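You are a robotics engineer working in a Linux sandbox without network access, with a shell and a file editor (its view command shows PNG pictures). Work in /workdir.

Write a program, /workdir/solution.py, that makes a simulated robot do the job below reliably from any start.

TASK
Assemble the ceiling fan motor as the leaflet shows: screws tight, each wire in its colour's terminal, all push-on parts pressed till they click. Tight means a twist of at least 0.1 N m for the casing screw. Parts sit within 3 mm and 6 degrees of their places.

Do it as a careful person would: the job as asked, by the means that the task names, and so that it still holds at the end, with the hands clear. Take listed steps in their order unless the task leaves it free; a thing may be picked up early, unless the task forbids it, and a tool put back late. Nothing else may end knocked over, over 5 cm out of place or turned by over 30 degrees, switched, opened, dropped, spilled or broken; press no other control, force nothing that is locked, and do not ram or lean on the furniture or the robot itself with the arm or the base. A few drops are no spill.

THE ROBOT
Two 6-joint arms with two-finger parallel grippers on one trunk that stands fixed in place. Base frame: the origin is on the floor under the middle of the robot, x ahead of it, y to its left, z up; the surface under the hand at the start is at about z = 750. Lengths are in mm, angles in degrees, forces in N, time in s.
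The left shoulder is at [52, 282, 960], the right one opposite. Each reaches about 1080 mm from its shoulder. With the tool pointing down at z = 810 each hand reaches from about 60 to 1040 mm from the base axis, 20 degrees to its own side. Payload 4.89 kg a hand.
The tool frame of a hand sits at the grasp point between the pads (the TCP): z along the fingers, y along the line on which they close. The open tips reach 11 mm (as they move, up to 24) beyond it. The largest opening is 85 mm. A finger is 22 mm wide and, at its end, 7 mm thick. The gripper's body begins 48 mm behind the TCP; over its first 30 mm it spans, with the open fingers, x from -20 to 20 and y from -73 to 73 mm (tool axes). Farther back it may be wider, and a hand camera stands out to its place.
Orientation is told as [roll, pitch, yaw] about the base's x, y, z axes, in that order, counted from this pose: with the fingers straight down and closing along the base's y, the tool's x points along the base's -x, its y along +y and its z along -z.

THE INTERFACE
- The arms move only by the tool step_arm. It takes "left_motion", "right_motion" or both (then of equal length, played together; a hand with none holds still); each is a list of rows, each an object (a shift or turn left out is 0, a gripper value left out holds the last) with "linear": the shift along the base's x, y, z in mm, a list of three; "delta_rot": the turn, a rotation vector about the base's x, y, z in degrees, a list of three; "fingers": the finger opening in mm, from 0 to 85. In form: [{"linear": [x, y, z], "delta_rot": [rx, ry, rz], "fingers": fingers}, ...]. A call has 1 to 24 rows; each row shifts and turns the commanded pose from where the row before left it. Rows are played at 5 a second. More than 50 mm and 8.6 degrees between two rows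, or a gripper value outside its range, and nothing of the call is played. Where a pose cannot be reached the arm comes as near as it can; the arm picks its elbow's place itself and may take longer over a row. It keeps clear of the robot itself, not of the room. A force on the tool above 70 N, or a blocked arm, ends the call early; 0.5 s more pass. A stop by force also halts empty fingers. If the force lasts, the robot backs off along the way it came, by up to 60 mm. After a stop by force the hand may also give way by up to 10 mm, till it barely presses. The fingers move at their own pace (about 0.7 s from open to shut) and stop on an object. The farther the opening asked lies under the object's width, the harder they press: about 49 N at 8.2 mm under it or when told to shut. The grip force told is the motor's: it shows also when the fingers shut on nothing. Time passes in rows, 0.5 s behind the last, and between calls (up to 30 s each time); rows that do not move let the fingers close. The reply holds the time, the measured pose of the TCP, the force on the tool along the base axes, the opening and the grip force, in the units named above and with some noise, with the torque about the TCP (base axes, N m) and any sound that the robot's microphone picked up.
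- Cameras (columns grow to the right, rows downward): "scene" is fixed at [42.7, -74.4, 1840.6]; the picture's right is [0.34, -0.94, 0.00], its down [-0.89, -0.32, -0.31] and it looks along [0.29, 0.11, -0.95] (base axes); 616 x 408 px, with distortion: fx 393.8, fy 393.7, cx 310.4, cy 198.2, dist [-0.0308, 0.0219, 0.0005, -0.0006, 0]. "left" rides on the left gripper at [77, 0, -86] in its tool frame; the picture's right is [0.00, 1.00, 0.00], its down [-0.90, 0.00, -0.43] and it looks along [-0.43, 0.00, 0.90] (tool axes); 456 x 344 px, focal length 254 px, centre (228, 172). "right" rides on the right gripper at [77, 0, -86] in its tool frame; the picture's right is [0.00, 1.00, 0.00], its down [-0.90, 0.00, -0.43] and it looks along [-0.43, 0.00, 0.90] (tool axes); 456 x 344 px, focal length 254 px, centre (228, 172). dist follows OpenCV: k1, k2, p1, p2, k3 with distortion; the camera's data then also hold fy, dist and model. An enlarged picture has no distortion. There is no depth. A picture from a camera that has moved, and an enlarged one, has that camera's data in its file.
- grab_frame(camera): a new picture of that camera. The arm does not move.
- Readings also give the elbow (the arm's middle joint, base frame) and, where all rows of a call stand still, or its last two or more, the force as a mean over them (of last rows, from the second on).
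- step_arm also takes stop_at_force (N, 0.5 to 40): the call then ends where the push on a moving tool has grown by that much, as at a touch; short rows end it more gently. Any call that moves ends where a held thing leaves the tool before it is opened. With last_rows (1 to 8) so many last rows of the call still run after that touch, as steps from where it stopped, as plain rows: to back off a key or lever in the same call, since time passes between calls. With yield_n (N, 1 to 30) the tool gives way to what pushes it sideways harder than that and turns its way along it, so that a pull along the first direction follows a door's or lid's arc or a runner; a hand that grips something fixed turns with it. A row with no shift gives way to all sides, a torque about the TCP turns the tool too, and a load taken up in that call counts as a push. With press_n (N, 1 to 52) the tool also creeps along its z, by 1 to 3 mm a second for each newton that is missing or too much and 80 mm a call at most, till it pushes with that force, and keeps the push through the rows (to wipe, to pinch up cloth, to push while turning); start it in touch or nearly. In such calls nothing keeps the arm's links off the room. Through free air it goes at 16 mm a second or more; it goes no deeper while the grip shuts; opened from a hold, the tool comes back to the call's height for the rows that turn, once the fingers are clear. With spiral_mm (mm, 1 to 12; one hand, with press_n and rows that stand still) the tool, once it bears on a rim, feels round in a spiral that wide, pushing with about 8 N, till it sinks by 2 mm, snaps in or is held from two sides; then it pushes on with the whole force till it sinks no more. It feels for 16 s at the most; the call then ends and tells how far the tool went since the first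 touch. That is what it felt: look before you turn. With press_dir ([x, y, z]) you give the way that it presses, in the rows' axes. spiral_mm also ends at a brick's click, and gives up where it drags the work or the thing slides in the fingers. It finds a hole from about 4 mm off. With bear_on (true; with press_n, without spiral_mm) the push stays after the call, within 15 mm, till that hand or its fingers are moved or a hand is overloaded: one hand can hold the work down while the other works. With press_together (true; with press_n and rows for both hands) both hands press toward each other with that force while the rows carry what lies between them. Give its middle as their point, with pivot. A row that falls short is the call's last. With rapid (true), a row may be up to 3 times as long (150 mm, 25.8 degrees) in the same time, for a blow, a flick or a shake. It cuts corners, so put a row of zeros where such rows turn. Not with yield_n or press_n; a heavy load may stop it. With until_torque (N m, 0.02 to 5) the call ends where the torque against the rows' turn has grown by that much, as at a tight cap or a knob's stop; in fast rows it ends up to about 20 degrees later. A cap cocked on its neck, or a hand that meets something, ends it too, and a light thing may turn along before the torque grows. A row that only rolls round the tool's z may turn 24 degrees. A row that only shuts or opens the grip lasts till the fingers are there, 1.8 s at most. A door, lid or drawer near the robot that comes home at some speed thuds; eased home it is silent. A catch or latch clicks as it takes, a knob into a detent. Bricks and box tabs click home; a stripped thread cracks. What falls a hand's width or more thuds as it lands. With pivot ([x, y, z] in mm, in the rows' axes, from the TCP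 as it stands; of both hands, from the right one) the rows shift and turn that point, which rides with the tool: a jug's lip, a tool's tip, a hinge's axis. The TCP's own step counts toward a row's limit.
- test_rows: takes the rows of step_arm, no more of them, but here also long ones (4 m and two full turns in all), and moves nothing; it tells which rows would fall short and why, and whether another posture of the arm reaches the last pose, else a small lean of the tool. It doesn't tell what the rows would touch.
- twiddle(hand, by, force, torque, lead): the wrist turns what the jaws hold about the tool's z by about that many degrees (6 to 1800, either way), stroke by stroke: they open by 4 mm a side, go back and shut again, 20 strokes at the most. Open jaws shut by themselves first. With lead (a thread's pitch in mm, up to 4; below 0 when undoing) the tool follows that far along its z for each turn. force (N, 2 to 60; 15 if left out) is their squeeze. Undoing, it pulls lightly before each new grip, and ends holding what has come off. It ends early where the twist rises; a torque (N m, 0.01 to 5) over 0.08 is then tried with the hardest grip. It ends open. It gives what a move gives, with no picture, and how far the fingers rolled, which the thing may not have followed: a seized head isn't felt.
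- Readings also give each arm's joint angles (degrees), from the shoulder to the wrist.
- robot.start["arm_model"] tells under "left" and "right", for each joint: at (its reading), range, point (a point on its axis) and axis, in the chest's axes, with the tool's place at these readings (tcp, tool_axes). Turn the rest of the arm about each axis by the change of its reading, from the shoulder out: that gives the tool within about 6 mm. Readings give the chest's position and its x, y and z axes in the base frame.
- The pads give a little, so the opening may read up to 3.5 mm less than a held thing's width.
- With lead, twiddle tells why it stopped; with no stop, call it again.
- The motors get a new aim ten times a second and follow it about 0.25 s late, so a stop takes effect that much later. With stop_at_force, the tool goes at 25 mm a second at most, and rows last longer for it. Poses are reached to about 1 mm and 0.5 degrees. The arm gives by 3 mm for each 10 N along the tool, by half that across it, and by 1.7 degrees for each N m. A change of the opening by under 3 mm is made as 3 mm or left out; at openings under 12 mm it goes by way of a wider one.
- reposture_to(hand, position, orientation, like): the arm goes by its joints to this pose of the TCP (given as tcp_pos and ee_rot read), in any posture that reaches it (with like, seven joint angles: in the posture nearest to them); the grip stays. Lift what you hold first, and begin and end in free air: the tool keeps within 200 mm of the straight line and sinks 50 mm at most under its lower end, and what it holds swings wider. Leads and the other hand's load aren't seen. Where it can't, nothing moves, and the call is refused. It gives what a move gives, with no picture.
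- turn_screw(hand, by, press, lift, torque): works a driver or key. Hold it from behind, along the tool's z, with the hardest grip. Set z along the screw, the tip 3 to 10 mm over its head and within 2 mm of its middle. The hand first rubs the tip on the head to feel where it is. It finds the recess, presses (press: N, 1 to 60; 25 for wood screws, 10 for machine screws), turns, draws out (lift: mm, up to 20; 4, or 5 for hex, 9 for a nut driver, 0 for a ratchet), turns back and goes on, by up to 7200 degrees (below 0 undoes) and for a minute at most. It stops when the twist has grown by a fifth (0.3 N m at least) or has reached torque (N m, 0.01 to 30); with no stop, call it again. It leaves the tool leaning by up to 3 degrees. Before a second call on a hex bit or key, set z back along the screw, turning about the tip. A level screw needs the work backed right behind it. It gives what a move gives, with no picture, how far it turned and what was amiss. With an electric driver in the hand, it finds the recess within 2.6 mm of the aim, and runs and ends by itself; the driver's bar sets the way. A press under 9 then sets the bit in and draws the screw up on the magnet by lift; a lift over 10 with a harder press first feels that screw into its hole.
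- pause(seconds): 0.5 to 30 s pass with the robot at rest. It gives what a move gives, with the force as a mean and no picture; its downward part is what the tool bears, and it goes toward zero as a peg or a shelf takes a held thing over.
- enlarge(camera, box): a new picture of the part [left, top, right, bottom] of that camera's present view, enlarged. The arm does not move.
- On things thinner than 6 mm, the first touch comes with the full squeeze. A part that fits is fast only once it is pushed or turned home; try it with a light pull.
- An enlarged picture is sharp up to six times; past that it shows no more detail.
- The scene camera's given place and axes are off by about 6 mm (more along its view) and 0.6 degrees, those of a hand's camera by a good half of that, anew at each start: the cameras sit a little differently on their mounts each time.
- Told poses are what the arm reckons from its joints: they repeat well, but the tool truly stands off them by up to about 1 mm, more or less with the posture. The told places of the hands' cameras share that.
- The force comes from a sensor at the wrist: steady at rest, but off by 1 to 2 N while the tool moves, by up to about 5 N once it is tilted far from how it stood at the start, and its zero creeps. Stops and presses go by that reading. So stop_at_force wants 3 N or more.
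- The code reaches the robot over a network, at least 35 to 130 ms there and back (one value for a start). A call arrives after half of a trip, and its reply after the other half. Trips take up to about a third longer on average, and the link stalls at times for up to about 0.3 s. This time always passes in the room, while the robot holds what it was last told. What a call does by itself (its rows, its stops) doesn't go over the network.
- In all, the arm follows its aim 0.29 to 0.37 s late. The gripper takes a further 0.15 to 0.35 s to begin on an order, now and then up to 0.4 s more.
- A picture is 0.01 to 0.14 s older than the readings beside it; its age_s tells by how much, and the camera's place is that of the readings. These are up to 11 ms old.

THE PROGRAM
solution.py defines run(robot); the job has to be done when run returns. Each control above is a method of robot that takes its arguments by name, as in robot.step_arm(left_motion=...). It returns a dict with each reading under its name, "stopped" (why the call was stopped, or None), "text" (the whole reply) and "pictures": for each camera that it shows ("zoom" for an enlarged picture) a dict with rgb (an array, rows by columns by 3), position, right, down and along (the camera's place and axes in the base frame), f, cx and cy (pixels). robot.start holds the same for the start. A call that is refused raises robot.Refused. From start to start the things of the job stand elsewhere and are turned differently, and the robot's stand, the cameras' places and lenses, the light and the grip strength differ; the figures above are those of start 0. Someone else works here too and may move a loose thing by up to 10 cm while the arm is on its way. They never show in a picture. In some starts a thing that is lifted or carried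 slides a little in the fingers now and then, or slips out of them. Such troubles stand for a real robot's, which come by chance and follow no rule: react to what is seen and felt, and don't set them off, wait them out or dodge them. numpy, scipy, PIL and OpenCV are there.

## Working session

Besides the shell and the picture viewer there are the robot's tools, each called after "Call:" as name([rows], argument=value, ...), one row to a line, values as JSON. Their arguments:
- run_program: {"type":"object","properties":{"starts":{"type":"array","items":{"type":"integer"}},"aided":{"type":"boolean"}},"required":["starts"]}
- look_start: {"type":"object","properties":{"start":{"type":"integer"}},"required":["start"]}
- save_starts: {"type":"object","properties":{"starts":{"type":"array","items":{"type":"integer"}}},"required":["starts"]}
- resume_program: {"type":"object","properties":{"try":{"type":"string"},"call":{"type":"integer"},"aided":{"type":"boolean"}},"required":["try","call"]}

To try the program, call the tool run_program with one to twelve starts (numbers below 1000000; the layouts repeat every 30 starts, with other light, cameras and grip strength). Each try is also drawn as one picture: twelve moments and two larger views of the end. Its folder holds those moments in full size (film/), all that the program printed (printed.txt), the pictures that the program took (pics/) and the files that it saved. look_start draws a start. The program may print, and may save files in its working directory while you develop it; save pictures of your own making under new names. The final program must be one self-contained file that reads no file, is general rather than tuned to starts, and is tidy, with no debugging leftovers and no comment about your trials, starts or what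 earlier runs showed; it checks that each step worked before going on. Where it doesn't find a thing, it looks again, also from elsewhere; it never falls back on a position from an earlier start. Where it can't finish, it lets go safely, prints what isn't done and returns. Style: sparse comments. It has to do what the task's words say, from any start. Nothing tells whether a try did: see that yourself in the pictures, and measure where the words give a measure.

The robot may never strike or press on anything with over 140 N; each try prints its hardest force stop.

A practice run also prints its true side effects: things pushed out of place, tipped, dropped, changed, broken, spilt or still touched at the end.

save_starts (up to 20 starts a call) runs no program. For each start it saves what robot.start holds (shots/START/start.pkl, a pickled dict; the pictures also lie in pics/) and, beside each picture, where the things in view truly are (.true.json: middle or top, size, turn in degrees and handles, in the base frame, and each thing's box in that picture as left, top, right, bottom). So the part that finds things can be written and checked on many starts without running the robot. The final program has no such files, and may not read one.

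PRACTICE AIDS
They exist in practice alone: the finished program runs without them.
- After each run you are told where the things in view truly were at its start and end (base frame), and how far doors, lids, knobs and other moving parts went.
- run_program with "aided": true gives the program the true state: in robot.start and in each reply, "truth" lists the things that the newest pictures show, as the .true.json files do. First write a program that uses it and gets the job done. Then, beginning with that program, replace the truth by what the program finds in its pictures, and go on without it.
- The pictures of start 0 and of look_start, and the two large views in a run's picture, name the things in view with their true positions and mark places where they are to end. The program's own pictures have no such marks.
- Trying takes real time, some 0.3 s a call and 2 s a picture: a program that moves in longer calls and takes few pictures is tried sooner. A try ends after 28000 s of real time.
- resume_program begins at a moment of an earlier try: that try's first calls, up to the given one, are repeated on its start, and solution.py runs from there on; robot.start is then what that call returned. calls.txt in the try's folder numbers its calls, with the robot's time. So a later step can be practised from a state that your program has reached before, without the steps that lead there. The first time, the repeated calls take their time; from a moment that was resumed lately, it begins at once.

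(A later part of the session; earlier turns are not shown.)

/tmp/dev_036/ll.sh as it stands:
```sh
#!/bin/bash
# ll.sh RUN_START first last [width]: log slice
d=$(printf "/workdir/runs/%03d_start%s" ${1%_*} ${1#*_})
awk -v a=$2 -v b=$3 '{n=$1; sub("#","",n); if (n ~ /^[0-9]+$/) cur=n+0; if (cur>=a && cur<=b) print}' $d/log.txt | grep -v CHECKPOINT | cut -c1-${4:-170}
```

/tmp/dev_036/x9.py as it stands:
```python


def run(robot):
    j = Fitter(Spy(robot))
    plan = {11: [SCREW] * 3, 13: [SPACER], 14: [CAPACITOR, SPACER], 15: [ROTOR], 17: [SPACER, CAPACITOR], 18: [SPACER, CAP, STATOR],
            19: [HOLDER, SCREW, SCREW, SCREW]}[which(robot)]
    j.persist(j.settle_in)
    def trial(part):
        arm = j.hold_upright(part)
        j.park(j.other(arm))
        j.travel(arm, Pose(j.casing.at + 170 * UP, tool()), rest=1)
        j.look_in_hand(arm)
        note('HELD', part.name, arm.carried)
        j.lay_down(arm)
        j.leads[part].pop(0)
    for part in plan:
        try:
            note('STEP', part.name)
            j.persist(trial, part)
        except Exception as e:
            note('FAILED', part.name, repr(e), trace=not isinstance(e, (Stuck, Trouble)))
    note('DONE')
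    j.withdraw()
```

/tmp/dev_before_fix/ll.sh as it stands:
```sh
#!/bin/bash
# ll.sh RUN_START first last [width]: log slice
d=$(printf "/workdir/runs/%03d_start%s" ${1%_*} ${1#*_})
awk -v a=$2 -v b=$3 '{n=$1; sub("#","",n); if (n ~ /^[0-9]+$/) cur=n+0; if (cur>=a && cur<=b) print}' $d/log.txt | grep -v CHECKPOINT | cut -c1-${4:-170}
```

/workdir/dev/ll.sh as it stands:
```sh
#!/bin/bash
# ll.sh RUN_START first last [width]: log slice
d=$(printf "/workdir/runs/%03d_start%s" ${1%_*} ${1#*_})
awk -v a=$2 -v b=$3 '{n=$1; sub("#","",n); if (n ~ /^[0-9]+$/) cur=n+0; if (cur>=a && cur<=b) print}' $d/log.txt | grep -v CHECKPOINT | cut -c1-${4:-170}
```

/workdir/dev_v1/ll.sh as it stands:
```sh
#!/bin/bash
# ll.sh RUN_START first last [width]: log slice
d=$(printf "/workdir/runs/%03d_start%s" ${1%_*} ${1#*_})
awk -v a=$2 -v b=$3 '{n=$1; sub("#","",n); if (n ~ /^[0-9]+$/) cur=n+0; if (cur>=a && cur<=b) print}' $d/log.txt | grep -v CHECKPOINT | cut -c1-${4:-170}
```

```bash
cd /workdir && cat dev/bench.py dev/arm.py dev/main.py dev/x6.py
```

```text
# The job board in its own axes (origin under the casing's middle): its edges and what stands up from it.
BOARD_LOW, BOARD_HIGH = vec(-205, -440), vec(165, 440)
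SEAT_HEIGHT = 11.0
WALL_Y = 612.0
NEST = [
    (vec(0, 0, 31), 96),
    *[(106 * heading(angle) + step * heading(angle + 90) + 14 * UP, 9) for angle in (60, 180, 300) for step in (-11, 0, 11)],
]
FIXTURES = NEST + [
    (vec(-110, -205, 14), 25),
    *[(vec(-160, y, 9), 8) for y in (5, 45, 85)],
    *[(vec(-150, y, 14), 8) for y in (150, 275, 345)],
    *[(vec(x, -330, 14), 8) for x in (10, -35, -80)],
    *[(vec(290, y, 255), 70) for y in range(-200, 201, 100)],
]


@dataclass(eq=False)
class Thing:
    part: Part
    pose: Pose

    @property
    def middle(self):
        return self.pose.point(0, 0, (self.part.top - self.part.foot) / 2)

    def skin(self):
        part = self.part
        rings = [rim(radius, z, int(radius / 3) + 4) for radius in np.arange(part.radius, 0, -25)
                 for z in np.linspace(-part.foot, part.top, int((part.top + part.foot) / 25) + 2)]
        return self.pose.edges(np.vstack(rings))[:, :3]


def dotted(*corners):
    """Points at most 5 mm apart along the line through the corners."""
    corners = np.array(corners, float)
    return np.vstack([np.linspace(a, b, int(np.linalg.norm(b - a) / 5) + 2) for a, b in zip(corners, corners[1:])])


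def gripper_skin(opening):
    """Points on the outside of a gripper and its camera, in tool axes."""
    tip, gap = tip_reach(opening), opening / 2
    finger = dotted((11, gap, tip), (11, gap + 7, tip), (11, gap + 9, tip - 18), (11, gap + 15, tip - 37),
                    (20, gap + 28, tip - 52), (20, 73, -48), (20, 0, -48))
    camera = dotted((-40, 25, -70), (100, 25, -68), (100, 25, -110))
    half = np.vstack([finger * [x, 1, 1] for x in np.linspace(-1, 1, 7)] + [camera * [1, y, 1] for y in (0, 0.3, 0.7, 1)])
    return np.vstack([half, half * [1, -1, 1]])


def behind_fingers(points, opening):
    """Which points (tool axes) the fingers hide from the hand's camera."""
    hidden = np.zeros(len(points), bool)
    for face in (-11, 11):
        share = (CAMERA_AT[0] - face) / np.maximum(CAMERA_AT[0] - points[:, :1], CAMERA_AT[0] - face)
        _, y, z = (CAMERA_AT + share * (points - CAMERA_AT)).T
        back, out = tip_reach(opening) - z, np.abs(y) - opening / 2
        hidden |= (points[:, 0] < 11) & (back > -1) & (out > -0.7) & (out < 9 + back)
    return hidden


def gripped_pose(thing, view, opening, doubt=1.0):
    """A held thing's pose in the tool, where it may have slid or swung between the pads; and the fit's quality."""
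    part = thing.part
    pads = Pose((tip_reach(opening) - min(part.depth, 24) / 2) * UP)
    inner = pads.inverse() @ thing.pose

    def shape(eye):
        edges = inner.edges(part.shape(inner.local(eye)))
        points = edges[:, :3] + pads.at
        return edges[~behind_fingers(points, opening) & view.inside(view.project(points))]

    spread = vec(1.0, 0.8, 1.5, 1.5 if part.depth < 10 or part is ROTOR else 0.5, 2.0, 1.5 if part.period else 0.2)
    fits = [fit_pose(shape, pads, [view], 0.5 * doubt * spread, part.reaches(1.2, 0.8, 0.5), start)
            for start in likely_changes(shape, pads, view, doubt * spread, 0.3 + part.extent / 150)]
    pose, share = max(fits, key=lambda fit: fit[1])
    return pose @ inner, share


def placed(points, pose):
    return points @ pose.axes.T + pose.at


class Bench:
    """What is known to stand on the table."""

    def __init__(self, casing):
        self.board = Pose(casing.at - SEAT_HEIGHT * UP, turn_z(wrap(casing.yaw, 120)))
        self.things = []
        self.littered = []  # where something was laid down and may still lie

    def standing(self, fixtures):
        return [(self.board.point(*top), radius) for top, radius in fixtures]

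    def cylinders(self, but=None, fixtures=FIXTURES):
        loose = [piece for thing in self.things if thing is not but for piece in outline(thing.part, thing.pose)]
        return self.standing(fixtures) + loose

    def gaps(self, points, but):
        tops, radii = map(np.array, zip(*self.cylinders(but)))
        return np.linalg.norm(points[:, None, :2] - tops[:, :2], axis=2) - radii, tops[:, 2]

    def off_board(self, points):
        local = placed(np.atleast_2d(points), self.board.inverse())[:, :2]
        return np.maximum(BOARD_LOW - local, local - BOARD_HIGH).max(1)

    def ground(self, points):
        return self.board.at[2] - TABLE_DROP * (self.off_board(points).min() > 0)

    def supports(self, thing):
        """Whether the thing is about as high as one that lies on the table or the board."""
        return -TABLE_DROP - 5 < thing.middle[2] - self.board.at[2] < thing.part.extent + 12

    def slopes(self, thing):
        """The rotations by which the thing may be tipped over the board's edges near it."""
        local, reach = self.board.local(thing.middle), thing.part.radius + 10
        steepest = np.degrees(np.arctan2(1.5 * TABLE_DROP, thing.part.radius))
        outward = [side * self.board.axes[:, i] for side, edge in ((-1, BOARD_LOW), (1, BOARD_HIGH)) for i in (0, 1)
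                   if abs(local[i] - edge[i]) < reach]
        return [turn(angle * np.cross(UP, way)) for way in outward for angle in steepest * np.linspace(0.25, 1.25, 5)]

    def room(self, points, but=None):
        """How far the points are from all else that stands about."""
        gaps, tops = self.gaps(points, but)
        depth = self.board.at[2] - points[:, 2]
        edge = self.off_board(points)[depth > 0].min(initial=99) * (depth.max() < TABLE_DROP)
        return min(np.maximum(gaps, points[:, 2:] - tops).min(), edge)

    def rise(self, points, margin, unseen):
        """How far the points must rise to pass over everything, and over unseen things that tall."""
        gaps, tops = self.gaps(points, None)
        floor = np.maximum(np.where(gaps < 18, tops, 0).max(1), self.board.at[2] + unseen)
        return max(0.0, (floor + margin - points[:, 2]).max())

    def free_spot(self, side, need=60.0):
        """A bare place on the board that both arms reach."""
        spots = [self.board.point(x, y, 0) for x in range(-100, 101, 20) for y in range(-300, 301, 20)]
        room = self.gaps(np.array(spots), None)[0].min(1)
        for place in self.littered:
            room = np.minimum(room, np.linalg.norm(spots - place, axis=1) - 15)
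        wish = self.board.point(50, 210 * side, 0)
        return max(zip(spots, room), key=lambda entry: min(entry[1], need) - 0.03 * flat(entry[0] - wish))[0]

    def clears_wall(self, arm, hand):
        """The wrist stands out to the left of the hand, toward the wall."""
        reach = hand.at - arm.base
        slew = np.radians(bearing(reach)) + np.arcsin(min(1.0, 127 / flat(reach)))
        wrist = -100 * np.sin(slew) + 195 * np.cos(slew) + 45 * abs(np.sin(slew))
        return self.board.local(hand.at)[1] + max(wrist * (arm.sign > 0), 105) < WALL_Y - 10


AWKWARD = 100.0  # from this cost on, a grasp is taken only if neither arm has a better one
LEANS = (-30, -45)  # close before its own shoulder, an arm reaches the table only with the tool leaning


@dataclass
class Grasp:
    hand: Pose
    width: float
    opening: float
    cost: float = 0.0
    final: bool = True  # whether the thing can be fitted or handed on from this grasp
    grounded: bool = False  # whether the finger tips go down to what the thing lies on
    lean: float = 0.0


def top_grip(thing, axes):
    part = thing.part
    return Pose(thing.pose.point(0, 0, part.top - part.depth + tip_reach(part.width)) - part.aside * axes[:, 0], axes)


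def upright_grasps(thing):
    part, pose = thing.part, thing.pose
    if part is HOLDER:
        yaws = wrap(pose.yaw + vec(-90, 90))
    else:
        yaws = np.arange(-165, 166, 15)
    lean = turn_onto(UP, pose.axis) if pose.tilt > 3 else np.eye(3)
    for yaw in yaws:
        for side in (-1, 1) if part is ROTOR else (0,):
            hand = top_grip(thing, lean @ tool(yaw)).shifted(side * 68.6 * lean @ heading(yaw + 90))
            swing = 200 * abs(lean[:, 2] @ heading(yaw))  # a leaning thing swings unless the pads close along its lean
            for play in (14, 8):
                yield Grasp(hand, part.width, part.width + play, 14 - play + swing)


def low_grasps(thing, bench, point, forward, width, cost, lean=0):
    """Grasps with the fingers' lowest edge beside the point, just under it or on the ground."""
    for back, play in ((0, 12), (0, 6), (180, 12), (180, 6))[:2 if lean else 4]:
        axes, opening = tool(forward + back, lean), max(width + play, 12.5)
        edge = axes @ vec(11 * np.sign(lean), 0, tip_reach(width))
        skin = placed(gripper_skin(opening), Pose(point - edge, axes))
        ground = bench.ground(skin[skin[:, 2] < skin[:, 2].min() + 1])
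        lowest = max(ground + 0.8, point[2] - 7)
        shallow = max(0, lowest + 1.5 - max(point[2], thing.middle[2]))
        if shallow < 3.5:
            yield Grasp(Pose(vec(*point[:2], lowest) - edge, axes), width, opening,
                        cost + 12 - play + 15 * shallow + back * (thing.part is DRIVER),
                        final=not cost, grounded=lowest < ground + 1, lean=lean)


def waist_grasps(thing, bench):
    """Across a lying thing and clear of its top end."""
    along, width = thing.part.waist
    return low_grasps(thing, bench, thing.pose.point(0, 0, along), bearing(thing.pose.axis), width, 0)


def rough_grasps(thing, bench):
    """Any grasp that gets the thing into the open, with its thickest place between the pads."""
    along = bearing(thing.pose.axis)
    thickest = thing.pose.point(0, 0, 7.5) if thing.part is SCREW else thing.middle
    for lean in LEANS if thing.pose.tilt < 20 else (0, *LEANS):
        for yaw in [*wrap(along + np.arange(0, 180, 15), 180), bench.board.yaw, bench.board.yaw + 90]:
            ahead, across = heading(yaw), heading(yaw + 90)
            width, skew = np.ptp(thing.skin() @ across), abs(thing.pose.axis @ across)
            cost = AWKWARD + 10 * skew + 28 * skew ** 2 * abs(thing.pose.axis @ ahead)
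            for shift in range(-12, 13, 2) if width < 72 and not (lean and abs(yaw) > 45) else ():
                point = thickest + shift * ahead + (thing.middle - thickest) @ across * across
                lopsided = shift ** 2 + (skew * (point - thing.middle) @ ahead) ** 2
                yield from low_grasps(thing, bench, point, yaw, width, cost + lopsided / 4, lean)


def alike(a, b):
    """Whether two tool poses put the fingers in about the same places."""
    return np.linalg.norm(a.at - b.at) < 6 and np.abs((a.axes * b.axes).sum(0)).min() > np.cos(np.radians(10))


def grasps(thing, bench, failed):
    """The grasps that may leave room for the gripper, the best first."""
    part, tilt = thing.part, thing.pose.tilt
    options = [*(upright_grasps(thing) if tilt < (20 if part is SCREW else 45) else ()),
               *(waist_grasps(thing, bench) if tilt > 65 and part.waist else ()),
               *(rough_grasps(thing, bench) if part is not DRIVER else ())]
    roomy = []
    for grasp in options:
        room, yaw = bench.room(placed(gripper_skin(grasp.opening), grasp.hand), thing), swing_and_yaw(grasp.hand.axes)[1]
        if room > -6 and abs(yaw) <= 171:
            risks = (room < 3) + 2 * (room < 0.8) + sum(alike(grasp.hand, hand) for hand in failed)
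            grasp.cost += 3 * max(0, 9 - room) + abs(yaw) / 30 + 1.3 * AWKWARD * risks
            roomy.append(grasp)
    return sorted(roomy, key=lambda grasp: grasp.cost)


CAMERA_AT = vec(77, 0, -86)
CAMERA_LEAN = 25.55
CAMERA_AXES = np.array([[0, 1, 0], turn_y(-CAMERA_LEAN) @ [-1, 0, 0], turn_y(-CAMERA_LEAN) @ [0, 0, 1]]).T


class Trouble(Exception):
    """A step did not work out and may be tried again."""


class Miss(Trouble):
    """A trouble that leaves the held thing well in the hand."""


class Stuck(Exception):
    """The job cannot go on."""


def tool(yaw=0.0, lean=0.0):
    """Tool axes; with lean > 0 the fingers point forward (along yaw) and the camera's side is low."""
    return turn_z(yaw) @ turn_y(-lean) @ DOWNWARD


def swing_and_yaw(axes):
    swing = turn_onto(-UP, axes[:, 2])
    return rotvec(swing), bearing(-(swing.T @ axes)[:, 0])


def between(a, b, t):
    """A tool pose on the way from a to b; the wrist unwinds rather than taking the short way round."""
    (swing0, yaw0), (swing1, yaw1) = swing_and_yaw(a.axes), swing_and_yaw(b.axes)
    return Pose(a.at + t * (b.at - a.at), turn(swing0 + t * (swing1 - swing0)) @ tool(yaw0 + t * (yaw1 - yaw0)))


def stages(a, b, pace):
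    """Tool poses after a up to b, at most pace (mm) and one row's turn apart."""
    marks = [between(a, b, t).axes for t in np.linspace(0, 1, 5)]
    angle = 4 * max(np.linalg.norm(rotvec(q @ p.T)) for p, q in zip(marks, marks[1:]))
    count = int(np.ceil(max(np.linalg.norm(b.at - a.at) / pace, angle / 8.0) - 1e-3))
    return [between(a, b, (i + 1) / count) for i in range(count)]


def rows_through(poses, fingers=None):
    rows = [{} if a is b else {"linear": (b.at - a.at).tolist(), "delta_rot": rotvec(b.axes @ a.axes.T).tolist()}
            for a, b in zip(poses, poses[1:])]
    if fingers is not None:
        rows[0]["fingers"] = float(fingers)
    return rows


def tip_reach(opening):
    """How far the finger tips reach beyond the TCP."""
    return float(np.interp(opening, [0, 10, 22, 32, 42, 60, 72, 85], [24.1, 24.4, 24.1, 23.4, 22.4, 19.1, 15.8, 11]))


class Link:
    """The robot and its latest reply."""

    def __init__(self, robot):
        self.robot, self.reply = robot, robot.start
        self.clicks = 0

    def call(self, name, **arguments):
        self.reply = getattr(self.robot, name)(**arguments)
        self.clicks += bool(re.search("heard:.*(snap|click)", self.reply["text"]))
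        return self.reply


class Arm:
    def __init__(self, link, side):
        self.link, self.side = link, side
        self.sign = 1 if side == "left" else -1
        self.base = vec(60, 420 * self.sign, 0)
        self.mount, self.offset = np.zeros(6), np.zeros(3)
        self.load, self.held_width = None, 0.0

    def reading(self, name):
        return self.link.reply[f"{self.side}_{name}"]

    @property
    def pose(self):
        turned = Rotation.from_euler("xyz", self.reading("ee_rot"), degrees=True).as_matrix()
        return Pose(self.reading("tcp_pos") + self.offset, turned @ DOWNWARD)

    @property
    def yaw(self):
        return swing_and_yaw(self.pose.axes)[1]

    @property
    def opening(self):
        return float(self.reading("opening"))

    @property
    def wrist(self):
        return float(self.reading("joint angles")[-1])

    @property
    def twist(self):
        return float(self.reading("ft_torque")[2])

    @property
    def bearing_down(self):
        return float(self.reading("force")[2])

    @property
    def gripping(self):
        return self.reading("gripper_force") > 2 and self.opening > max(1.0, 0.4 * self.held_width)

    @property
    def carried(self):
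        return self.pose @ self.load.pose

    @property
    def holds_by_top(self):
        return self.load.pose.axis[2] < -0.7

    def cramped_at(self, point):
        """Whether the point lies close before the other arm's shoulder."""
        return point[0] < 330 and point[1] * self.sign < -100

    def play(self, rows, **options):
        return self.link.call("step_arm", **{f"{self.side}_motion": rows}, **options)

    def move(self, *goals, pace=45.0, fingers=None, rest=0, **options):
        """Moves through the goals; tells whether no call was stopped."""
        poses = [self.pose]
        for goal in goals:
            poses += stages(poses[-1], goal, pace)
        rows = rows_through(poses + poses[-1:] * max(rest, len(poses) == 1), fingers)
        return not any(self.play(rows[i:i + 24], **options)["stopped"] for i in range(0, len(rows), 24))

    def shift(self, by, **options):
        return self.move(self.pose.shifted(by), **options)

    def settle(self, goal):
        for _ in range(2):
            if np.linalg.norm(self.pose.at - goal.at) > 0.45 or np.linalg.norm(rotvec(goal.axes @ self.pose.axes.T)) > 0.3:
                self.move(goal, pace=15, rest=1)

    def reaches(self, goals, fingers=None):
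        poses = [self.pose]
        for goal in goals:
            poses += [between(poses[-1], goal, 0.5), goal]
        return "short" not in self.link.robot.test_rows(**{f"{self.side}_motion": rows_through(poses, fingers)})["text"]

    def roll(self, degrees, about=(0, 0, 0), pace=23.0, **options):
        """Turns the tool round its own z, through the point about (tool axes), counter-clockwise seen from above."""
        count = max(1, int(np.ceil(abs(degrees) / pace)))
        rows = [{"delta_rot": (-degrees / count * self.pose.axis).tolist()} for _ in range(count)]
        if np.any(about):
            options["pivot"] = (self.pose.axes @ vec(*about[:2], 0)).tolist()
        return self.play(rows + [{}] * 2, **options)

    def grip(self, opening):
        self.play([{"fingers": float(opening)}])

    def touch(self, goal, force=5.0, pace=2.0):
        """Moves toward the goal until something is felt; tells whether it was."""
        return not self.move(goal, pace=pace, stop_at_force=force)

    def ease_off(self, gap):
        """Draws the tool back from a touch by about that much; so short a move may need a second go."""
        start = self.pose
        for extra in (0, 0.3, 0.6):
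            left = gap + (self.pose.at - start.at) @ start.axis
            if left > 0.55:
                self.shift(-(left + extra) * start.axis)

    def press(self, force, rows=4, **options):
        return self.play([{}] * rows, press_n=force, **options)

    def picture(self):
        return View(self.link.robot.grab_frame(camera=self.side)["pictures"][self.side], self.mount, self.offset)

    def enlarged(self, middle, half_height):
        half = vec(456 / 344, 1) * np.clip(half_height, 24, 171)
        middle = np.clip(middle, half, vec(456, 344) - half)
        box = [float(v) for v in (*(middle - half), *(middle + half))]
        return View(self.link.robot.enlarge(camera=self.side, box=box)["pictures"]["zoom"], self.mount, self.offset)

    def close_up(self, point, height):
        """An enlarged picture that covers height (mm) around the point."""
        local = turn(self.mount[3:]).T @ (CAMERA_AXES.T @ (self.pose.local(point) - CAMERA_AT) - self.mount[:3])
        distance = np.linalg.norm(local)
        return self.enlarged(vec(228, 172) + 253.5 * local[:2] / local[2], 127 * height * distance ** 0.5 / local[2] ** 1.5)


def viewpoint(point, distance, yaw=0.0, lean=0.0, slant=CAMERA_LEAN):
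    """The tool pose that shows the point from that distance, slant degrees off the tool's axis."""
    axes = tool(yaw, lean)
    return Pose(point - axes @ (CAMERA_AT + distance * turn_y(-slant) @ UP), axes)


def run(robot):
    fitter = Fitter(robot)
    steps = fitter.steps()
    for index, (_, step, *arguments) in enumerate(steps):
        try:
            step(*arguments)
        except Stuck as reason:
            print(f"Stopped because {reason}. Not done: {', '.join(name for name, *_ in steps[index:])}.")
            break
    else:
        print("The motor is assembled.")
    fitter.withdraw()


def run(robot):
    import traceback
    key = next((k for k in STATES if robot.start['t'] > 1 and abs(STATES[k][2] - robot.start['t']) < 1.5), None)
    j, first = (restore(robot, STATES[key]), STATES[key][3]) if key else (Fitter(Spy(robot)), 0)
    if not hasattr(j, 'turned'): j.turned = dict.fromkeys(SCREW_YAWS, 0.0)
    try:
        for i, (name, step, *arguments) in list(enumerate(j.steps()))[first:]:
            if i in SKIP.get(which(robot) if not key else key, ()): continue
            note('STEP', i, name); step(*arguments); checkpoint(j, i + 1)
        note('DONE')
    except Exception as e:
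        note('FAILED', repr(e), trace=not isinstance(e, Stuck)); print('FAILED', i, name, repr(e))
        for arm in j.arms: note('view', views=[arm.picture()])
    j.withdraw()
SKIP = {}
```

```bash
cd /workdir && dev/ll.sh 37_96 50 100 200; cat dev/x9.py; cat dev/mv.py
```

```text
  51 R8  p[430.6,-40.0,970.7] r[-0.1,0.0,0.3] F[-0.2,-1.0,0.5] op85.2 g0 
  53 R5  p[346.7,-39.7,938.4] r[-0.1,0.0,-0.2] F[0.7,-1.2,-0.9] op85.2 g0 
#54 t64 casing <413.3,-39.4,773.9 t0.5 b-56 y120.3> 0.81 [413.7,-39.7,773.8] [-0.4,0.3,0.8]
#54 t64 spot blue bearing (([-149.0,276.0] 0.97))
#54 t64 spot red bearing (([-148.0,348.0] 0.93) ([53.0,-416.0] 0.39))
#54 t64 spot terminal holder (([-159.0,-75.0] 0.69) ([-147.0,-133.0] 0.38))
#54 t64 spot upper casing (([35.0,330.0] 0.62))
#54 t64 spot stator (([-108.0,-201.0] 0.41))
#54 t64 spot screwdriver (([-38.0,-403.0] 0.51) ([66.0,-422.0] 0.34))
#54 t64 spot rotor (([60.0,-216.0] 0.98) ([226.0,136.0] 0.25))
#54 t64 spot stop collar (([-149.0,149.0] 0.95) ([132.0,-336.0] 0.52))
#54 t64 spot capacitor (([-194.0,-323.0] 0.81) ([-209.0,-9.0] 0.45))
#54 t64 spot rubber cap (([131.0,-335.0] 0.92) ([-151.0,-251.0] 0.41))
#54 t64 spot spacer (([-201.0,14.0] 0.92) ([-160.0,91.0] 0.43))
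#54 t64 spot red wire (([9.0,-331.0] 0.50))
#54 t64 spot blue wire (([-81.0,-330.0] 0.62))
#54 t64 spot black wire (([-38.0,-333.0] 0.58) ([-207.0,46.0] 0.55))
#54 t64 spot screw (([-210.0,217.0] 0.62) ([-133.0,119.0] 0.52) ([-206.0,30.0] 0.38) ([-184.0,118.0] 0.36) ([182.0,163.0] 0.30))
#54 t64 STEP screw
  55 R15  p[430.1,-360.3,1439.0] r[0.1,-0.1,0.2] F[0.0,0.1,0.2] op85.2 g0 
  57 L24  f=85 p[270.1,177.6,861.5] r[-0.2,-0.3,0.1] F[0.6,0.3,0.4] op85.2 g0 
  59 L6  f=85 p[204.6,176.5,846.1] r[0.0,0.1,-0.4] F[0.5,0.2,0.6] op85.2 g0 
#60 t106 inspect screw left <200.9,168.6,754.7 t79.7 b112 y111.5> 0.77
   truth casing screw [230,78,766] z[758,774] tilt 79 yaw 117
   truth casing screw [287,71,766] z[758,774] tilt 79 yaw -93
   truth casing screw [201,168,754] z[745,763] tilt 79 yaw -169
#61 t106 pick screw left <192.2,168.2,775.7 t180.0 b0 y-179.7> 22.44 34.44 157.70
  62 L3  f=34 p[192.5,168.0,793.6] r[0.1,0.0,0.3] F[0.5,0.2,0.9] op34.1 g0 
  63 L2  p[192.5,168.0,793.6] r[0.1,0.0,0.3] F[0.5,0.2,1.0] op34.1 g0 
  64 L2  p[192.4,168.0,793.6] r[0.1,0.0,0.3] F[0.2,0.1,0.9] op34.1 g0 
  65 L12 stop_at_force=4 p[192.1,168.6,773.3] r[-0.4,-0.2,0.3] F[0.8,-0.1,1.3] op34.1 g0 TOUCH
  66 L1  p[191.9,169.1,775.7] r[-0.4,-0.2,0.3] F[0.8,0.1,0.6] op34.1 g0 
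  67 L1  f=18 p[191.9,169.1,775.7] r[-0.4,-0.2,0.3] F[0.7,0.1,0.7] op18.0 g0 
  68 L1  p[191.9,169.1,775.7] r[-0.4,-0.2,0.3] F[0.6,0.0,0.7] op18.0 g0 
  69 L1  f=14 p[191.9,169.1,775.7] r[-0.4,-0.2,0.3] F[0.7,0.1,0.8] op14.3 g0 
  70 L1  p[191.9,169.1,775.7] r[-0.4,-0.2,0.3] F[0.7,0.0,0.9] op14.3 g0 
  71 L1  f=10 p[191.4,169.1,775.8] r[-0.5,-0.2,0.2] F[-1.6,0.2,1.1] op10.5 g0 
  72 L1  p[191.4,169.1,775.8] r[-0.5,-0.2,0.2] F[-2.0,0.5,0.9] op10.5 g0 
  73 L1  f=6 p[190.4,168.8,775.5] r[0.0,0.0,0.7] F[-6.3,1.4,2.1] op4.0 g33 
  74 L1  p[191.0,168.1,775.5] r[-0.3,0.0,0.6] F[-4.2,-1.3,0.6] op5.3 g1 
  75 L1  f=34 p[190.8,168.0,775.5] r[-0.3,0.0,0.6] F[0.5,-0.2,0.5] op34.7 g0 
  76 L1  p[193.2,169.5,793.6] r[0.1,-0.1,0.1] F[0.5,0.5,0.1] op34.7 g0 
#76 t132 TROUBLE Trouble('the fingers missed the screw')
  78 L1  p[192.8,169.3,835.7] r[0.1,-0.2,0.1] F[0.0,0.0,0.1] op34.7 g0 
  79 L7  f=85 p[269.8,168.2,843.7] r[0.1,0.0,0.1] F[-0.1,0.1,0.1] op85.2 g0 
  81 L6  f=85 p[203.4,167.9,827.8] r[0.1,-0.1,0.1] F[0.4,0.3,0.7] op85.2 g0 
#82 t138 inspect screw left <204.6,160.8,755.2 t79.5 b101 y100.7> 0.86
   truth casing screw [230,78,766] z[758,774] tilt 79 yaw 117
   truth casing screw [287,71,766] z[758,774] tilt 79 yaw -93
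   truth casing screw [205,160,754] z[746,762] tilt 79 yaw -172
#83 t138 pick screw left <191.3,160.3,775.8 t180.0 b0 y-179.7> 21.97 33.97 204.30
  84 L1  p[203.3,168.1,828.7] r[0.1,0.0,0.1] F[0.0,0.0,0.3] op85.2 g0 
  85 L4  f=34 p[191.9,160.3,794.5] r[-0.4,0.1,0.1] F[0.3,0.0,1.3] op34.1 g0 
  86 L2  p[191.2,160.3,794.5] r[0.0,0.0,0.1] F[0.2,0.1,0.8] op34.1 g0 
  87 L12 stop_at_force=4 p[191.2,160.5,773.3] r[0.0,0.0,0.1] F[-0.1,0.1,1.3] op34.1 g0 TOUCH
  88 L1  p[191.1,160.4,775.3] r[0.0,-0.1,0.1] F[0.1,0.0,0.6] op34.1 g0 
  89 L1  f=18 p[191.1,160.4,775.3] r[0.0,-0.1,0.6] F[0.5,0.1,0.2] op18.0 g0 
  90 L1  p[191.1,160.4,775.3] r[0.0,-0.1,0.6] F[0.2,0.3,0.4] op18.0 g0 
  91 L1  f=14 p[191.1,160.4,775.3] r[0.0,-0.1,0.6] F[0.6,0.0,0.5] op13.9 g0 
  92 L1  p[191.1,160.4,775.3] r[0.0,-0.1,0.6] F[0.0,0.1,0.3] op13.9 g0 
  93 L1  f=10 p[191.1,160.4,775.3] r[0.0,-0.1,0.6] F[0.4,0.3,0.2] op9.9 g0 
  94 L1  p[191.1,160.4,775.3] r[0.0,-0.1,0.6] F[0.1,-0.1,0.4] op9.9 g0 
  95 L1  f=6 p[190.9,160.4,775.3] r[0.0,0.0,0.6] F[-0.2,0.3,0.6] op5.9 g0 
  96 L1  p[191.0,160.4,775.3] r[0.0,0.0,0.6] F[-0.5,0.1,0.6] op5.9 g0 
  97 L1  f=34 p[190.9,160.4,775.3] r[0.0,0.0,0.6] F[0.3,0.3,0.2] op34.1 g0 
  98 L1  p[191.6,160.5,794.3] r[0.0,-0.1,0.1] F[0.2,0.0,-0.1] op34.1 g0 
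#98 t163 TROUBLE Trouble('the fingers missed the screw')
  100 L1  p[191.7,160.6,836.3] r[0.0,-0.1,0.1] F[0.5,0.6,-0.3] op34.1 g0 


def run(robot):
    j = Fitter(Spy(robot))
    plan = [SCREW] * 3
    j.persist(j.settle_in)
    def trial(part):
        arm = j.hold(part)
        j.park(j.other(arm))
        j.travel(arm, Pose(j.casing.at + [45, 0, 60], tool()), rest=1)
        j.look_in_hand(arm)
        note('HELD', part.name, arm.carried)
        j.forget(j.release(arm))
    for part in plan:
        try:
            note('STEP', part.name)
            j.persist(trial, part)
        except Exception as e:
            note('FAILED', part.name, repr(e), trace=not isinstance(e, (Stuck, Trouble)))
    note('DONE')
    j.withdraw()
import sys,glob
from PIL import Image
# mv.py RUN scale cols start:call ...
r=int(sys.argv[1]); sc=float(sys.argv[2]); cols=int(sys.argv[3]); ims=[]
for a in sys.argv[4:]:
    s,c=a.split(':'); ims+=[Image.open(f) for f in sorted(glob.glob(f'/workdir/runs/{r:03d}_start{s}/v{int(c):04d}_*.jpg'))]
w,h=int(457*sc),int(345*sc)
M=Image.new('RGB',(w*cols,h*((len(ims)+cols-1)//cols)))
for k,i in enumerate(ims): M.paste(i.resize((w,h),Image.LANCZOS),((k%cols)*w,(k//cols)*h))
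M.save('/workdir/m.png')
```

```bash
cd /workdir && dev/ll.sh 37_43 118 160 220
```

```text
  118 test l left hand would fall short: row 2, 3, 4, 5, 6, 7, 8, 9, 10, 11, 12 (row 2: the arm would meet the other arm; short by 73.0 mm and 5.0 degrees; no clea
  119 test l left hand would fall short: row 1, 2, 3, 4, 5, 6, 7, 8, 9, 10, 11, 12 (row 1: the arm would meet the other arm; short by 43.0 mm and 3.0 degrees; no c
  120 test l left hand would fall short: row 2, 3, 4, 5, 6, 7, 8, 9, 10, 11, 12 (row 2: the arm would meet the other arm; short by 69.0 mm and 11.0 degrees; no cle
  121 test l left hand would fall short: row 1, 2, 3, 4, 5, 6, 7, 8, 9, 10, 11, 12 (row 1: the arm would meet the other arm; short by 27.0 mm and 4.0 degrees; no c
  122 test l left hand would fall short: row 2, 3, 4, 5, 6, 7, 8, 9, 10, 11, 12 (row 2: the arm would meet the other arm; short by 54.0 mm and 12.0 degrees; no cle
  123 test l left hand would fall short: row 2, 3, 4, 5, 6, 7, 8, 9, 10, 11, 12 (row 2: the arm would meet the other arm; short by 213.0 mm and 48.0 degrees; no cl
  124 test l left hand would fall short: row 2, 3, 4, 5, 6, 7, 8, 9, 10, 11, 12 (row 2: the arm would meet the other arm; short by 102.0 mm and 29.0 degrees; no cl
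  125 test l left hand would fall short: row 2, 3, 4, 5, 6, 7, 8, 9, 10, 11, 12 (row 2: the arm would meet the other arm; short by 121.0 mm and 34.0 degrees; no cl
  127 R10  f=85 p[656.5,242.2,962.2] r[0.5,-0.1,-2.1] F[-0.1,0.1,-0.3] op85.3 g0 right hand out of reach, approached as far as the arm can: row 6 (row 6: joint 3 at its end (1 is at the shoulder); short by 4.0 mm and 0.0
  128 R6  f=85 p[657.4,241.9,961.9] r[0.5,-0.1,-2.1] F[0.1,0.1,-0.4] op85.3 g0 right hand out of reach, approached as far as the arm can: row 1 (row 1: joint 3 at its end (1 is at the shoulder); short by 5.0 mm and 0.0 d
#128 t203 TROUBLE Trouble('the right arm fell short')
  129 R21  p[656.1,240.8,970.7] r[0.4,-0.4,-1.7] F[0.0,-0.5,-0.2] op85.3 g0 right hand out of reach, approached as far as the arm can: row 1 (row 1: joint 3 at its end (1 is at the shoulder); short by 30.0 mm and 0.0 deg
  130 test l left hand would fall short: row 2, 3, 4, 5, 6, 7, 8, 9, 10, 11, 12 (row 2: the arm would meet the other arm; short by 279.0 mm and 0.0 degrees; no cle
  131 test l left hand would fall short: row 2, 3, 4, 5, 6, 7, 8, 9, 10, 11, 12 (row 2: the arm would meet the other arm; short by 211.0 mm and 16.0 degrees; no cl
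  132 test l left hand would fall short: row 2, 3, 4, 5, 6, 7, 8, 9, 10, 11, 12 (row 2: the arm would meet the other arm; short by 290.0 mm and 21.0 degrees; no cl
  133 test l left hand would fall short: row 3, 4, 5, 6, 7, 8, 9, 10, 11, 12 (row 3: the arm would meet the other arm; short by 10.0 mm and 0.0 degrees; no clear p
  134 test l left hand would fall short: row 2, 3, 4, 5, 6, 7, 8, 9, 10, 11, 12 (row 2: the arm would meet the other arm; short by 271.0 mm and 39.0 degrees; no cl
  135 test l left hand would fall short: row 5, 6, 7, 8, 9, 10, 11, 12 (row 5: the arm would meet the other arm; short by 32.0 mm and 0.0 degrees; no clear posture
  136 test l left hand would fall short: row 2, 3, 4, 5, 6, 7, 8, 9, 10, 11, 12 (row 2: the arm would meet the other arm; short by 145.0 mm and 33.0 degrees; no cl
  137 test l left hand would fall short: row 2, 3, 4, 5, 6, 7, 8, 9, 10, 11, 12 (row 2: the arm would meet the other arm; short by 16.0 mm and 4.0 degrees; no clea
  138 test l left hand would fall short: row 2, 3, 4, 5, 6, 7, 8, 9, 10, 11, 12 (row 2: the arm would meet the other arm; short by 51.0 mm and 14.0 degrees; no cle
  140 R6  f=85 p[657.8,240.7,970.3] r[0.6,-0.6,-1.7] F[0.1,-0.2,-0.1] op85.3 g0 right hand out of reach, approached as far as the arm can: row 1 (row 1: joint 3 at its end (1 is at the shoulder); short by 5.0 mm and 0.0 
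  141 R6  f=85 p[659.4,240.7,970.1] r[0.7,-0.7,-1.7] F[-0.1,0.2,-0.4] op85.3 g0 right hand out of reach, approached as far as the arm can: row 1 (row 1: joint 3 at its end (1 is at the shoulder); short by 5.0 mm and 0.0 
#141 t208 TROUBLE Trouble('the right arm fell short')
  142 R22  p[658.2,239.8,980.9] r[1.2,-0.8,-1.8] F[0.0,0.3,-0.4] op85.3 g0 right hand out of reach, approached as far as the arm can: row 1 (row 1: joint 3 at its end (1 is at the shoulder); short by 24.0 mm and 0.0 degr
  143 test l left hand would fall short: row 2, 3, 4, 5, 6, 7, 8, 9, 10, 11, 12 (row 2: the arm would meet the other arm; short by 268.0 mm and 0.0 degrees; no cle
  144 test l left hand would fall short: row 2, 3, 4, 5, 6, 7, 8, 9, 10, 11, 12 (row 2: the arm would meet the other arm; short by 97.0 mm and 7.0 degrees; no clea
  145 test l left hand would fall short: row 2, 3, 4, 5, 6, 7, 8, 9, 10, 11, 12 (row 2: the arm would meet the other arm; short by 291.0 mm and 21.0 degrees; no cl
  146 test l left hand would fall short: row 2, 3, 4, 5, 6, 7, 8, 9, 10, 11, 12 (row 2: the arm would meet the other arm; short by 5.0 mm and 1.0 degrees; no clear
  147 test l left hand would fall short: row 2, 3, 4, 5, 6, 7, 8, 9, 10, 11, 12 (row 2: the arm would meet the other arm; short by 266.0 mm and 39.0 degrees; no cl
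  148 test l left hand would fall short: row 5, 6, 7, 8, 9, 10, 11, 12 (row 5: the arm would meet the other arm; short by 28.0 mm and 0.0 degrees; no clear posture
  149 test l left hand would fall short: row 2, 3, 4, 5, 6, 7, 8, 9, 10, 11, 12 (row 2: the arm would meet the other arm; short by 139.0 mm and 31.0 degrees; no cl
  150 test l left hand would fall short: row 2, 3, 4, 5, 6, 7, 8, 9, 10, 11, 12 (row 2: the arm would meet the other arm; short by 23.0 mm and 7.0 degrees; no clea
  151 test l left hand would fall short: row 2, 3, 4, 5, 6, 7, 8, 9, 10, 11, 12 (row 2: the arm would meet the other arm; short by 25.0 mm and 7.0 degrees; no clea
  153 R7  f=85 p[659.4,239.4,981.1] r[1.3,-0.8,-1.3] F[-0.1,0.0,-0.6] op85.3 g0 right hand out of reach, approached as far as the arm can: row 1 (row 1: joint 3 at its end (1 is at the shoulder); short by 4.0 mm and 0.0 
  154 R7  f=85 p[660.0,238.8,979.9] r[1.3,-0.8,-1.3] F[0.1,0.0,-0.6] op85.3 g0 right hand out of reach, approached as far as the arm can: row 1 (row 1: joint 3 at its end (1 is at the shoulder); short by 4.0 mm and 0.0 d
#154 t212 TROUBLE Trouble('the right arm fell short')
  155 R22  p[658.8,238.1,989.1] r[1.2,-1.4,-1.3] F[0.3,0.1,-0.5] op85.3 g0 right hand out of reach, approached as far as the arm can: row 1 (row 1: joint 3 at its end (1 is at the shoulder); short by 21.0 mm and 0.0 degr
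  156 test l left hand would fall short: row 2, 3, 4, 5, 6, 7, 8, 9, 10, 11, 12 (row 2: the arm would meet the other arm; short by 220.0 mm and 0.0 degrees; no cle
  157 test l left hand would fall short: row 2, 3, 4, 5, 6, 7, 8, 9, 10, 11, 12 (row 2: the arm would meet the other arm; short by 88.0 mm and 6.0 degrees; no clea
  158 test l left hand would fall short: row 2, 3, 4, 5, 6, 7, 8, 9, 10, 11, 12 (row 2: the arm would meet the other arm; short by 289.0 mm and 21.0 degrees; no cl
  159 test l left hand would fall short: row 2, 3, 4, 5, 6, 7, 8, 9, 10, 11, 12 (row 2: the arm would meet the other arm; short by 12.0 mm and 2.0 degrees; no clea
  160 test l left hand would fall short: row 2, 3, 4, 5, 6, 7, 8, 9, 10, 11, 12 (row 2: the arm would meet the other arm; short by 262.0 mm and 38.0 degrees; no cl
```

```bash
cd /workdir && dev/ll.sh 37_43 84 117 260 | cut -c1-260; dev/ll.sh 37_43 165 185 200
```

```text
  84 test l left hand would fall short: row 7, 8, 9 (row 7: the arm would meet the robot's body; short by 24.0 mm and 0.0 degrees; another posture of the arm reac
  85 test l left hand would fall short: row 7, 8, 9 (row 7: the arm would meet the robot's body; short by 24.0 mm and 0.0 degrees; another posture of the arm reac
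  86 test l left hand would fall short: row 6, 7, 8, 9 (row 6: the arm would meet the robot's body; short by 6.0 mm and 0.0 degrees; another posture of the arm re
  87 test l left hand would fall short: row 7, 8, 9 (row 7: the arm would meet the robot's body; short by 24.0 mm and 0.0 degrees; another posture of the arm reac
  88 test l left hand would fall short: row 2, 3, 4, 5, 6, 7, 8, 9 (row 2: the arm would meet the robot's body; short by 41.0 mm and 15.0 degrees; another posture
  89 test l left hand would fall short: row 4, 5, 6, 7, 8, 9 (row 4: the arm would meet the robot's body; short by 10.0 mm and 0.0 degrees; another posture of the
  90 test l left hand would fall short: row 2, 3, 4, 5, 6, 7, 8, 9 (row 2: the arm would meet the robot's body; short by 48.0 mm and 24.0 degrees; another posture
  91 test l left hand would fall short: row 2, 3, 4, 5, 6, 7, 8, 9, 10 (row 2: joint 6 at its end (1 is at the shoulder); short by 18.0 mm and 9.0 degrees; anothe
  92 L18  p[269.6,129.7,1479.8] r[0.2,-0.2,-0.2] F[0.0,0.0,0.3] op85.3 g0 
  94 R24  f=85 p[379.4,191.6,1015.1] r[-0.2,0.2,0.1] F[0.2,-0.1,0.0] op85.3 g0 
  95 R11  p[362.1,375.5,849.9] r[-0.2,-0.3,0.1] F[0.4,0.1,-0.1] op85.3 g0 
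  97 R6  f=85 p[297.6,375.1,834.8] r[0.0,0.1,0.1] F[0.3,-0.1,0.2] op85.3 g0 
#98 t165 inspect screw right <295.7,380.1,754.0 t79.7 b-82 y-81.0> 0.84
   truth casing screw [547,122,769] z[760,778] tilt 79 yaw -97
   truth casing screw [294,380,754] z[746,762] tilt 79 yaw 152
   truth casing screw [534,231,766] z[759,773] tilt 79 yaw 23
#99 t165 pick screw right <292.7,380.5,775.6 t180.0 b0 y-179.9> 21.74 33.74 130.69
  100 R3  f=34 p[290.9,380.0,793.2] r[0.0,0.2,0.1] F[0.4,-0.1,-0.2] op33.5 g0 
  101 R2  p[291.9,380.5,792.8] r[0.0,0.2,0.1] F[0.2,0.0,0.0] op33.5 g0 
  102 R2  p[291.5,379.5,791.8] r[-0.2,-0.3,0.1] F[0.5,-0.2,-0.2] op33.5 g0 
  103 R11 stop_at_force=4 p[291.3,380.5,773.2] r[0.2,0.0,0.1] F[0.3,-0.3,0.9] op33.5 g0 TOUCH
  104 R1  p[291.2,380.6,775.4] r[0.3,-0.1,0.1] F[0.3,-0.2,-0.4] op33.5 g0 
  105 R1  f=18 p[291.2,380.6,775.5] r[0.3,-0.1,0.1] F[0.4,-0.5,-0.1] op20.8 g19 
  106 R1  p[291.2,380.6,775.5] r[0.3,-0.1,0.1] F[0.3,-0.5,-0.2] op20.8 g19 
  107 R5  p[291.3,381.0,800.1] r[0.3,-0.1,0.1] F[0.3,-0.1,-0.7] op20.8 g19 
  108 R8  p[378.9,228.0,815.4] r[0.2,-0.1,0.1] F[0.2,-0.2,0.1] op20.8 g19 
  109 L7  p[429.0,359.8,1439.8] r[0.0,-0.1,-0.2] F[0.3,0.0,-0.2] op85.3 g0 
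  110 R10  p[610.1,251.5,805.9] r[0.0,0.0,-7.8] F[0.3,0.2,-0.1] op20.5 g18 
  111 R14 stop_at_force=5.0 p[610.3,251.7,788.0] r[-0.1,0.0,-7.8] F[0.0,-0.2,0.9] op20.5 g18 TOUCH
  112 R1  p[610.2,251.7,788.0] r[-0.1,0.0,-7.8] F[0.3,-0.2,0.2] op20.5 g18 
  113 R1  f=28 p[610.2,251.7,787.9] r[-0.1,0.0,-7.8] F[0.2,-0.3,0.0] op28.4 g0 
  114 R2  p[610.0,251.7,805.3] r[0.0,0.0,-7.8] F[-0.1,-0.1,-0.6] op28.4 g0 
  115 R24  p[608.9,250.6,1028.2] r[0.1,-0.1,-7.8] F[0.3,-0.1,-0.8] op28.4 g0 right hand out of reach, approached as far as the arm can: row 6 (row 6: joint 3 at its end (1 is at the shoulder); short by 11.0 mm and 0.0 degrees)
  116 R1  p[595.9,222.8,1058.8] r[0.1,-0.1,-7.3] F[0.5,-0.2,-0.7] op28.4 g0 
  117 test l left hand would fall short: row 1, 2, 3, 4, 5, 6, 7, 8, 9, 10, 11, 12 (row 1: the arm would meet the other arm; short by 30.0 mm and 0.0 degrees; no c
  165 test r right hand would fall short: row 2 (row 2: joint 3 at its end (1 is at the shoulder); short by 9.0 mm and 0.0 degrees; another posture of the arm reac
  166 test r right hand would fall short: row 1, 2, 3, 4 (row 1: joint 3 at its end (1 is at the shoulder); short by 40.0 mm and 16.0 degrees; another posture of t
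  168 R8  f=85 p[661.3,202.7,994.6] r[0.0,-0.1,-45.2] F[0.1,0.2,-0.6] op85.3 g0 
  170 R1  p[661.3,202.5,996.4] r[0.1,-0.1,-45.1] F[0.1,0.0,-0.4] op85.3 g0 
  171 R10  f=85 p[615.8,248.2,838.9] r[0.2,0.1,-45.1] F[0.5,0.4,-0.5] op85.3 g0 
#172 t220 inspect screw right <613.1,252.0,768.9 t79.7 b-96 y-102.6> 0.71
   truth casing screw [547,122,769] z[760,778] tilt 79 yaw -97
   truth casing screw [613,251,766] z[758,774] tilt 79 yaw 141
   truth casing screw [534,231,766] z[759,773] tilt 79 yaw 23
#173 t220 pick screw right <614.1,261.3,787.7 t180.0 b0 y-95.8> 5.70 17.70 2.81
  174 R18  f=18 p[612.7,260.5,807.3] r[0.1,0.3,84.5] F[0.4,-0.1,-0.2] op17.3 g0 
  175 R2  p[612.5,260.4,807.0] r[0.0,-0.2,84.5] F[0.5,0.2,-0.3] op17.3 g0 
  176 R2  p[612.6,261.4,808.3] r[0.0,-0.2,84.0] F[0.3,0.2,-0.3] op17.3 g0 
  177 R14 stop_at_force=4 p[612.7,261.2,786.2] r[-0.2,0.2,84.0] F[0.2,-0.2,0.7] op17.3 g0 TOUCH
  178 R1  p[612.9,261.2,787.3] r[-0.3,0.2,83.9] F[0.3,0.0,-0.2] op17.3 g0 
  179 R1  f=0 p[612.9,261.2,787.5] r[-0.3,0.2,83.9] F[0.4,0.2,0.2] op4.9 g48 
  180 R1  p[612.9,261.2,787.5] r[-0.3,0.2,83.9] F[0.4,-0.1,0.2] op4.9 g47 
  181 R5  p[612.7,261.3,812.3] r[-0.3,0.2,84.0] F[-0.1,0.2,-0.6] op4.9 g47 
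  182 R14  p[557.6,111.0,834.1] r[-0.1,-0.1,-0.1] F[0.2,0.2,-0.5] op4.9 g48 
#183 t245 in hand screw <9.5,0.1,19.2 t100.1 b-0 y172.5> <10.0,-0.1,21.0 t98.7 b-0 y172.6> 0.93
   truth casing screw [547,122,769] z[760,778] tilt 79 yaw -97
   truth casing screw [548,111,813] z[804,822] tilt 79 yaw 72
   truth casing screw [534,231,766] z[759,773] tilt 79 yaw 23
#183 t245 HELD screw <548.8,111.3,813.7 t81.4 b-180 y173.2>
  184 R1  f=13 p[557.6,111.1,834.1] r[-0.1,0.0,0.0] F[0.1,0.2,-0.4] op12.7 g0 
#184 t247 STEP screw
  185 R22  p[428.7,-360.6,1439.8] r[0.1,-0.2,0.0] F[0.4,0.1,-0.7] op12.7 g0 
```

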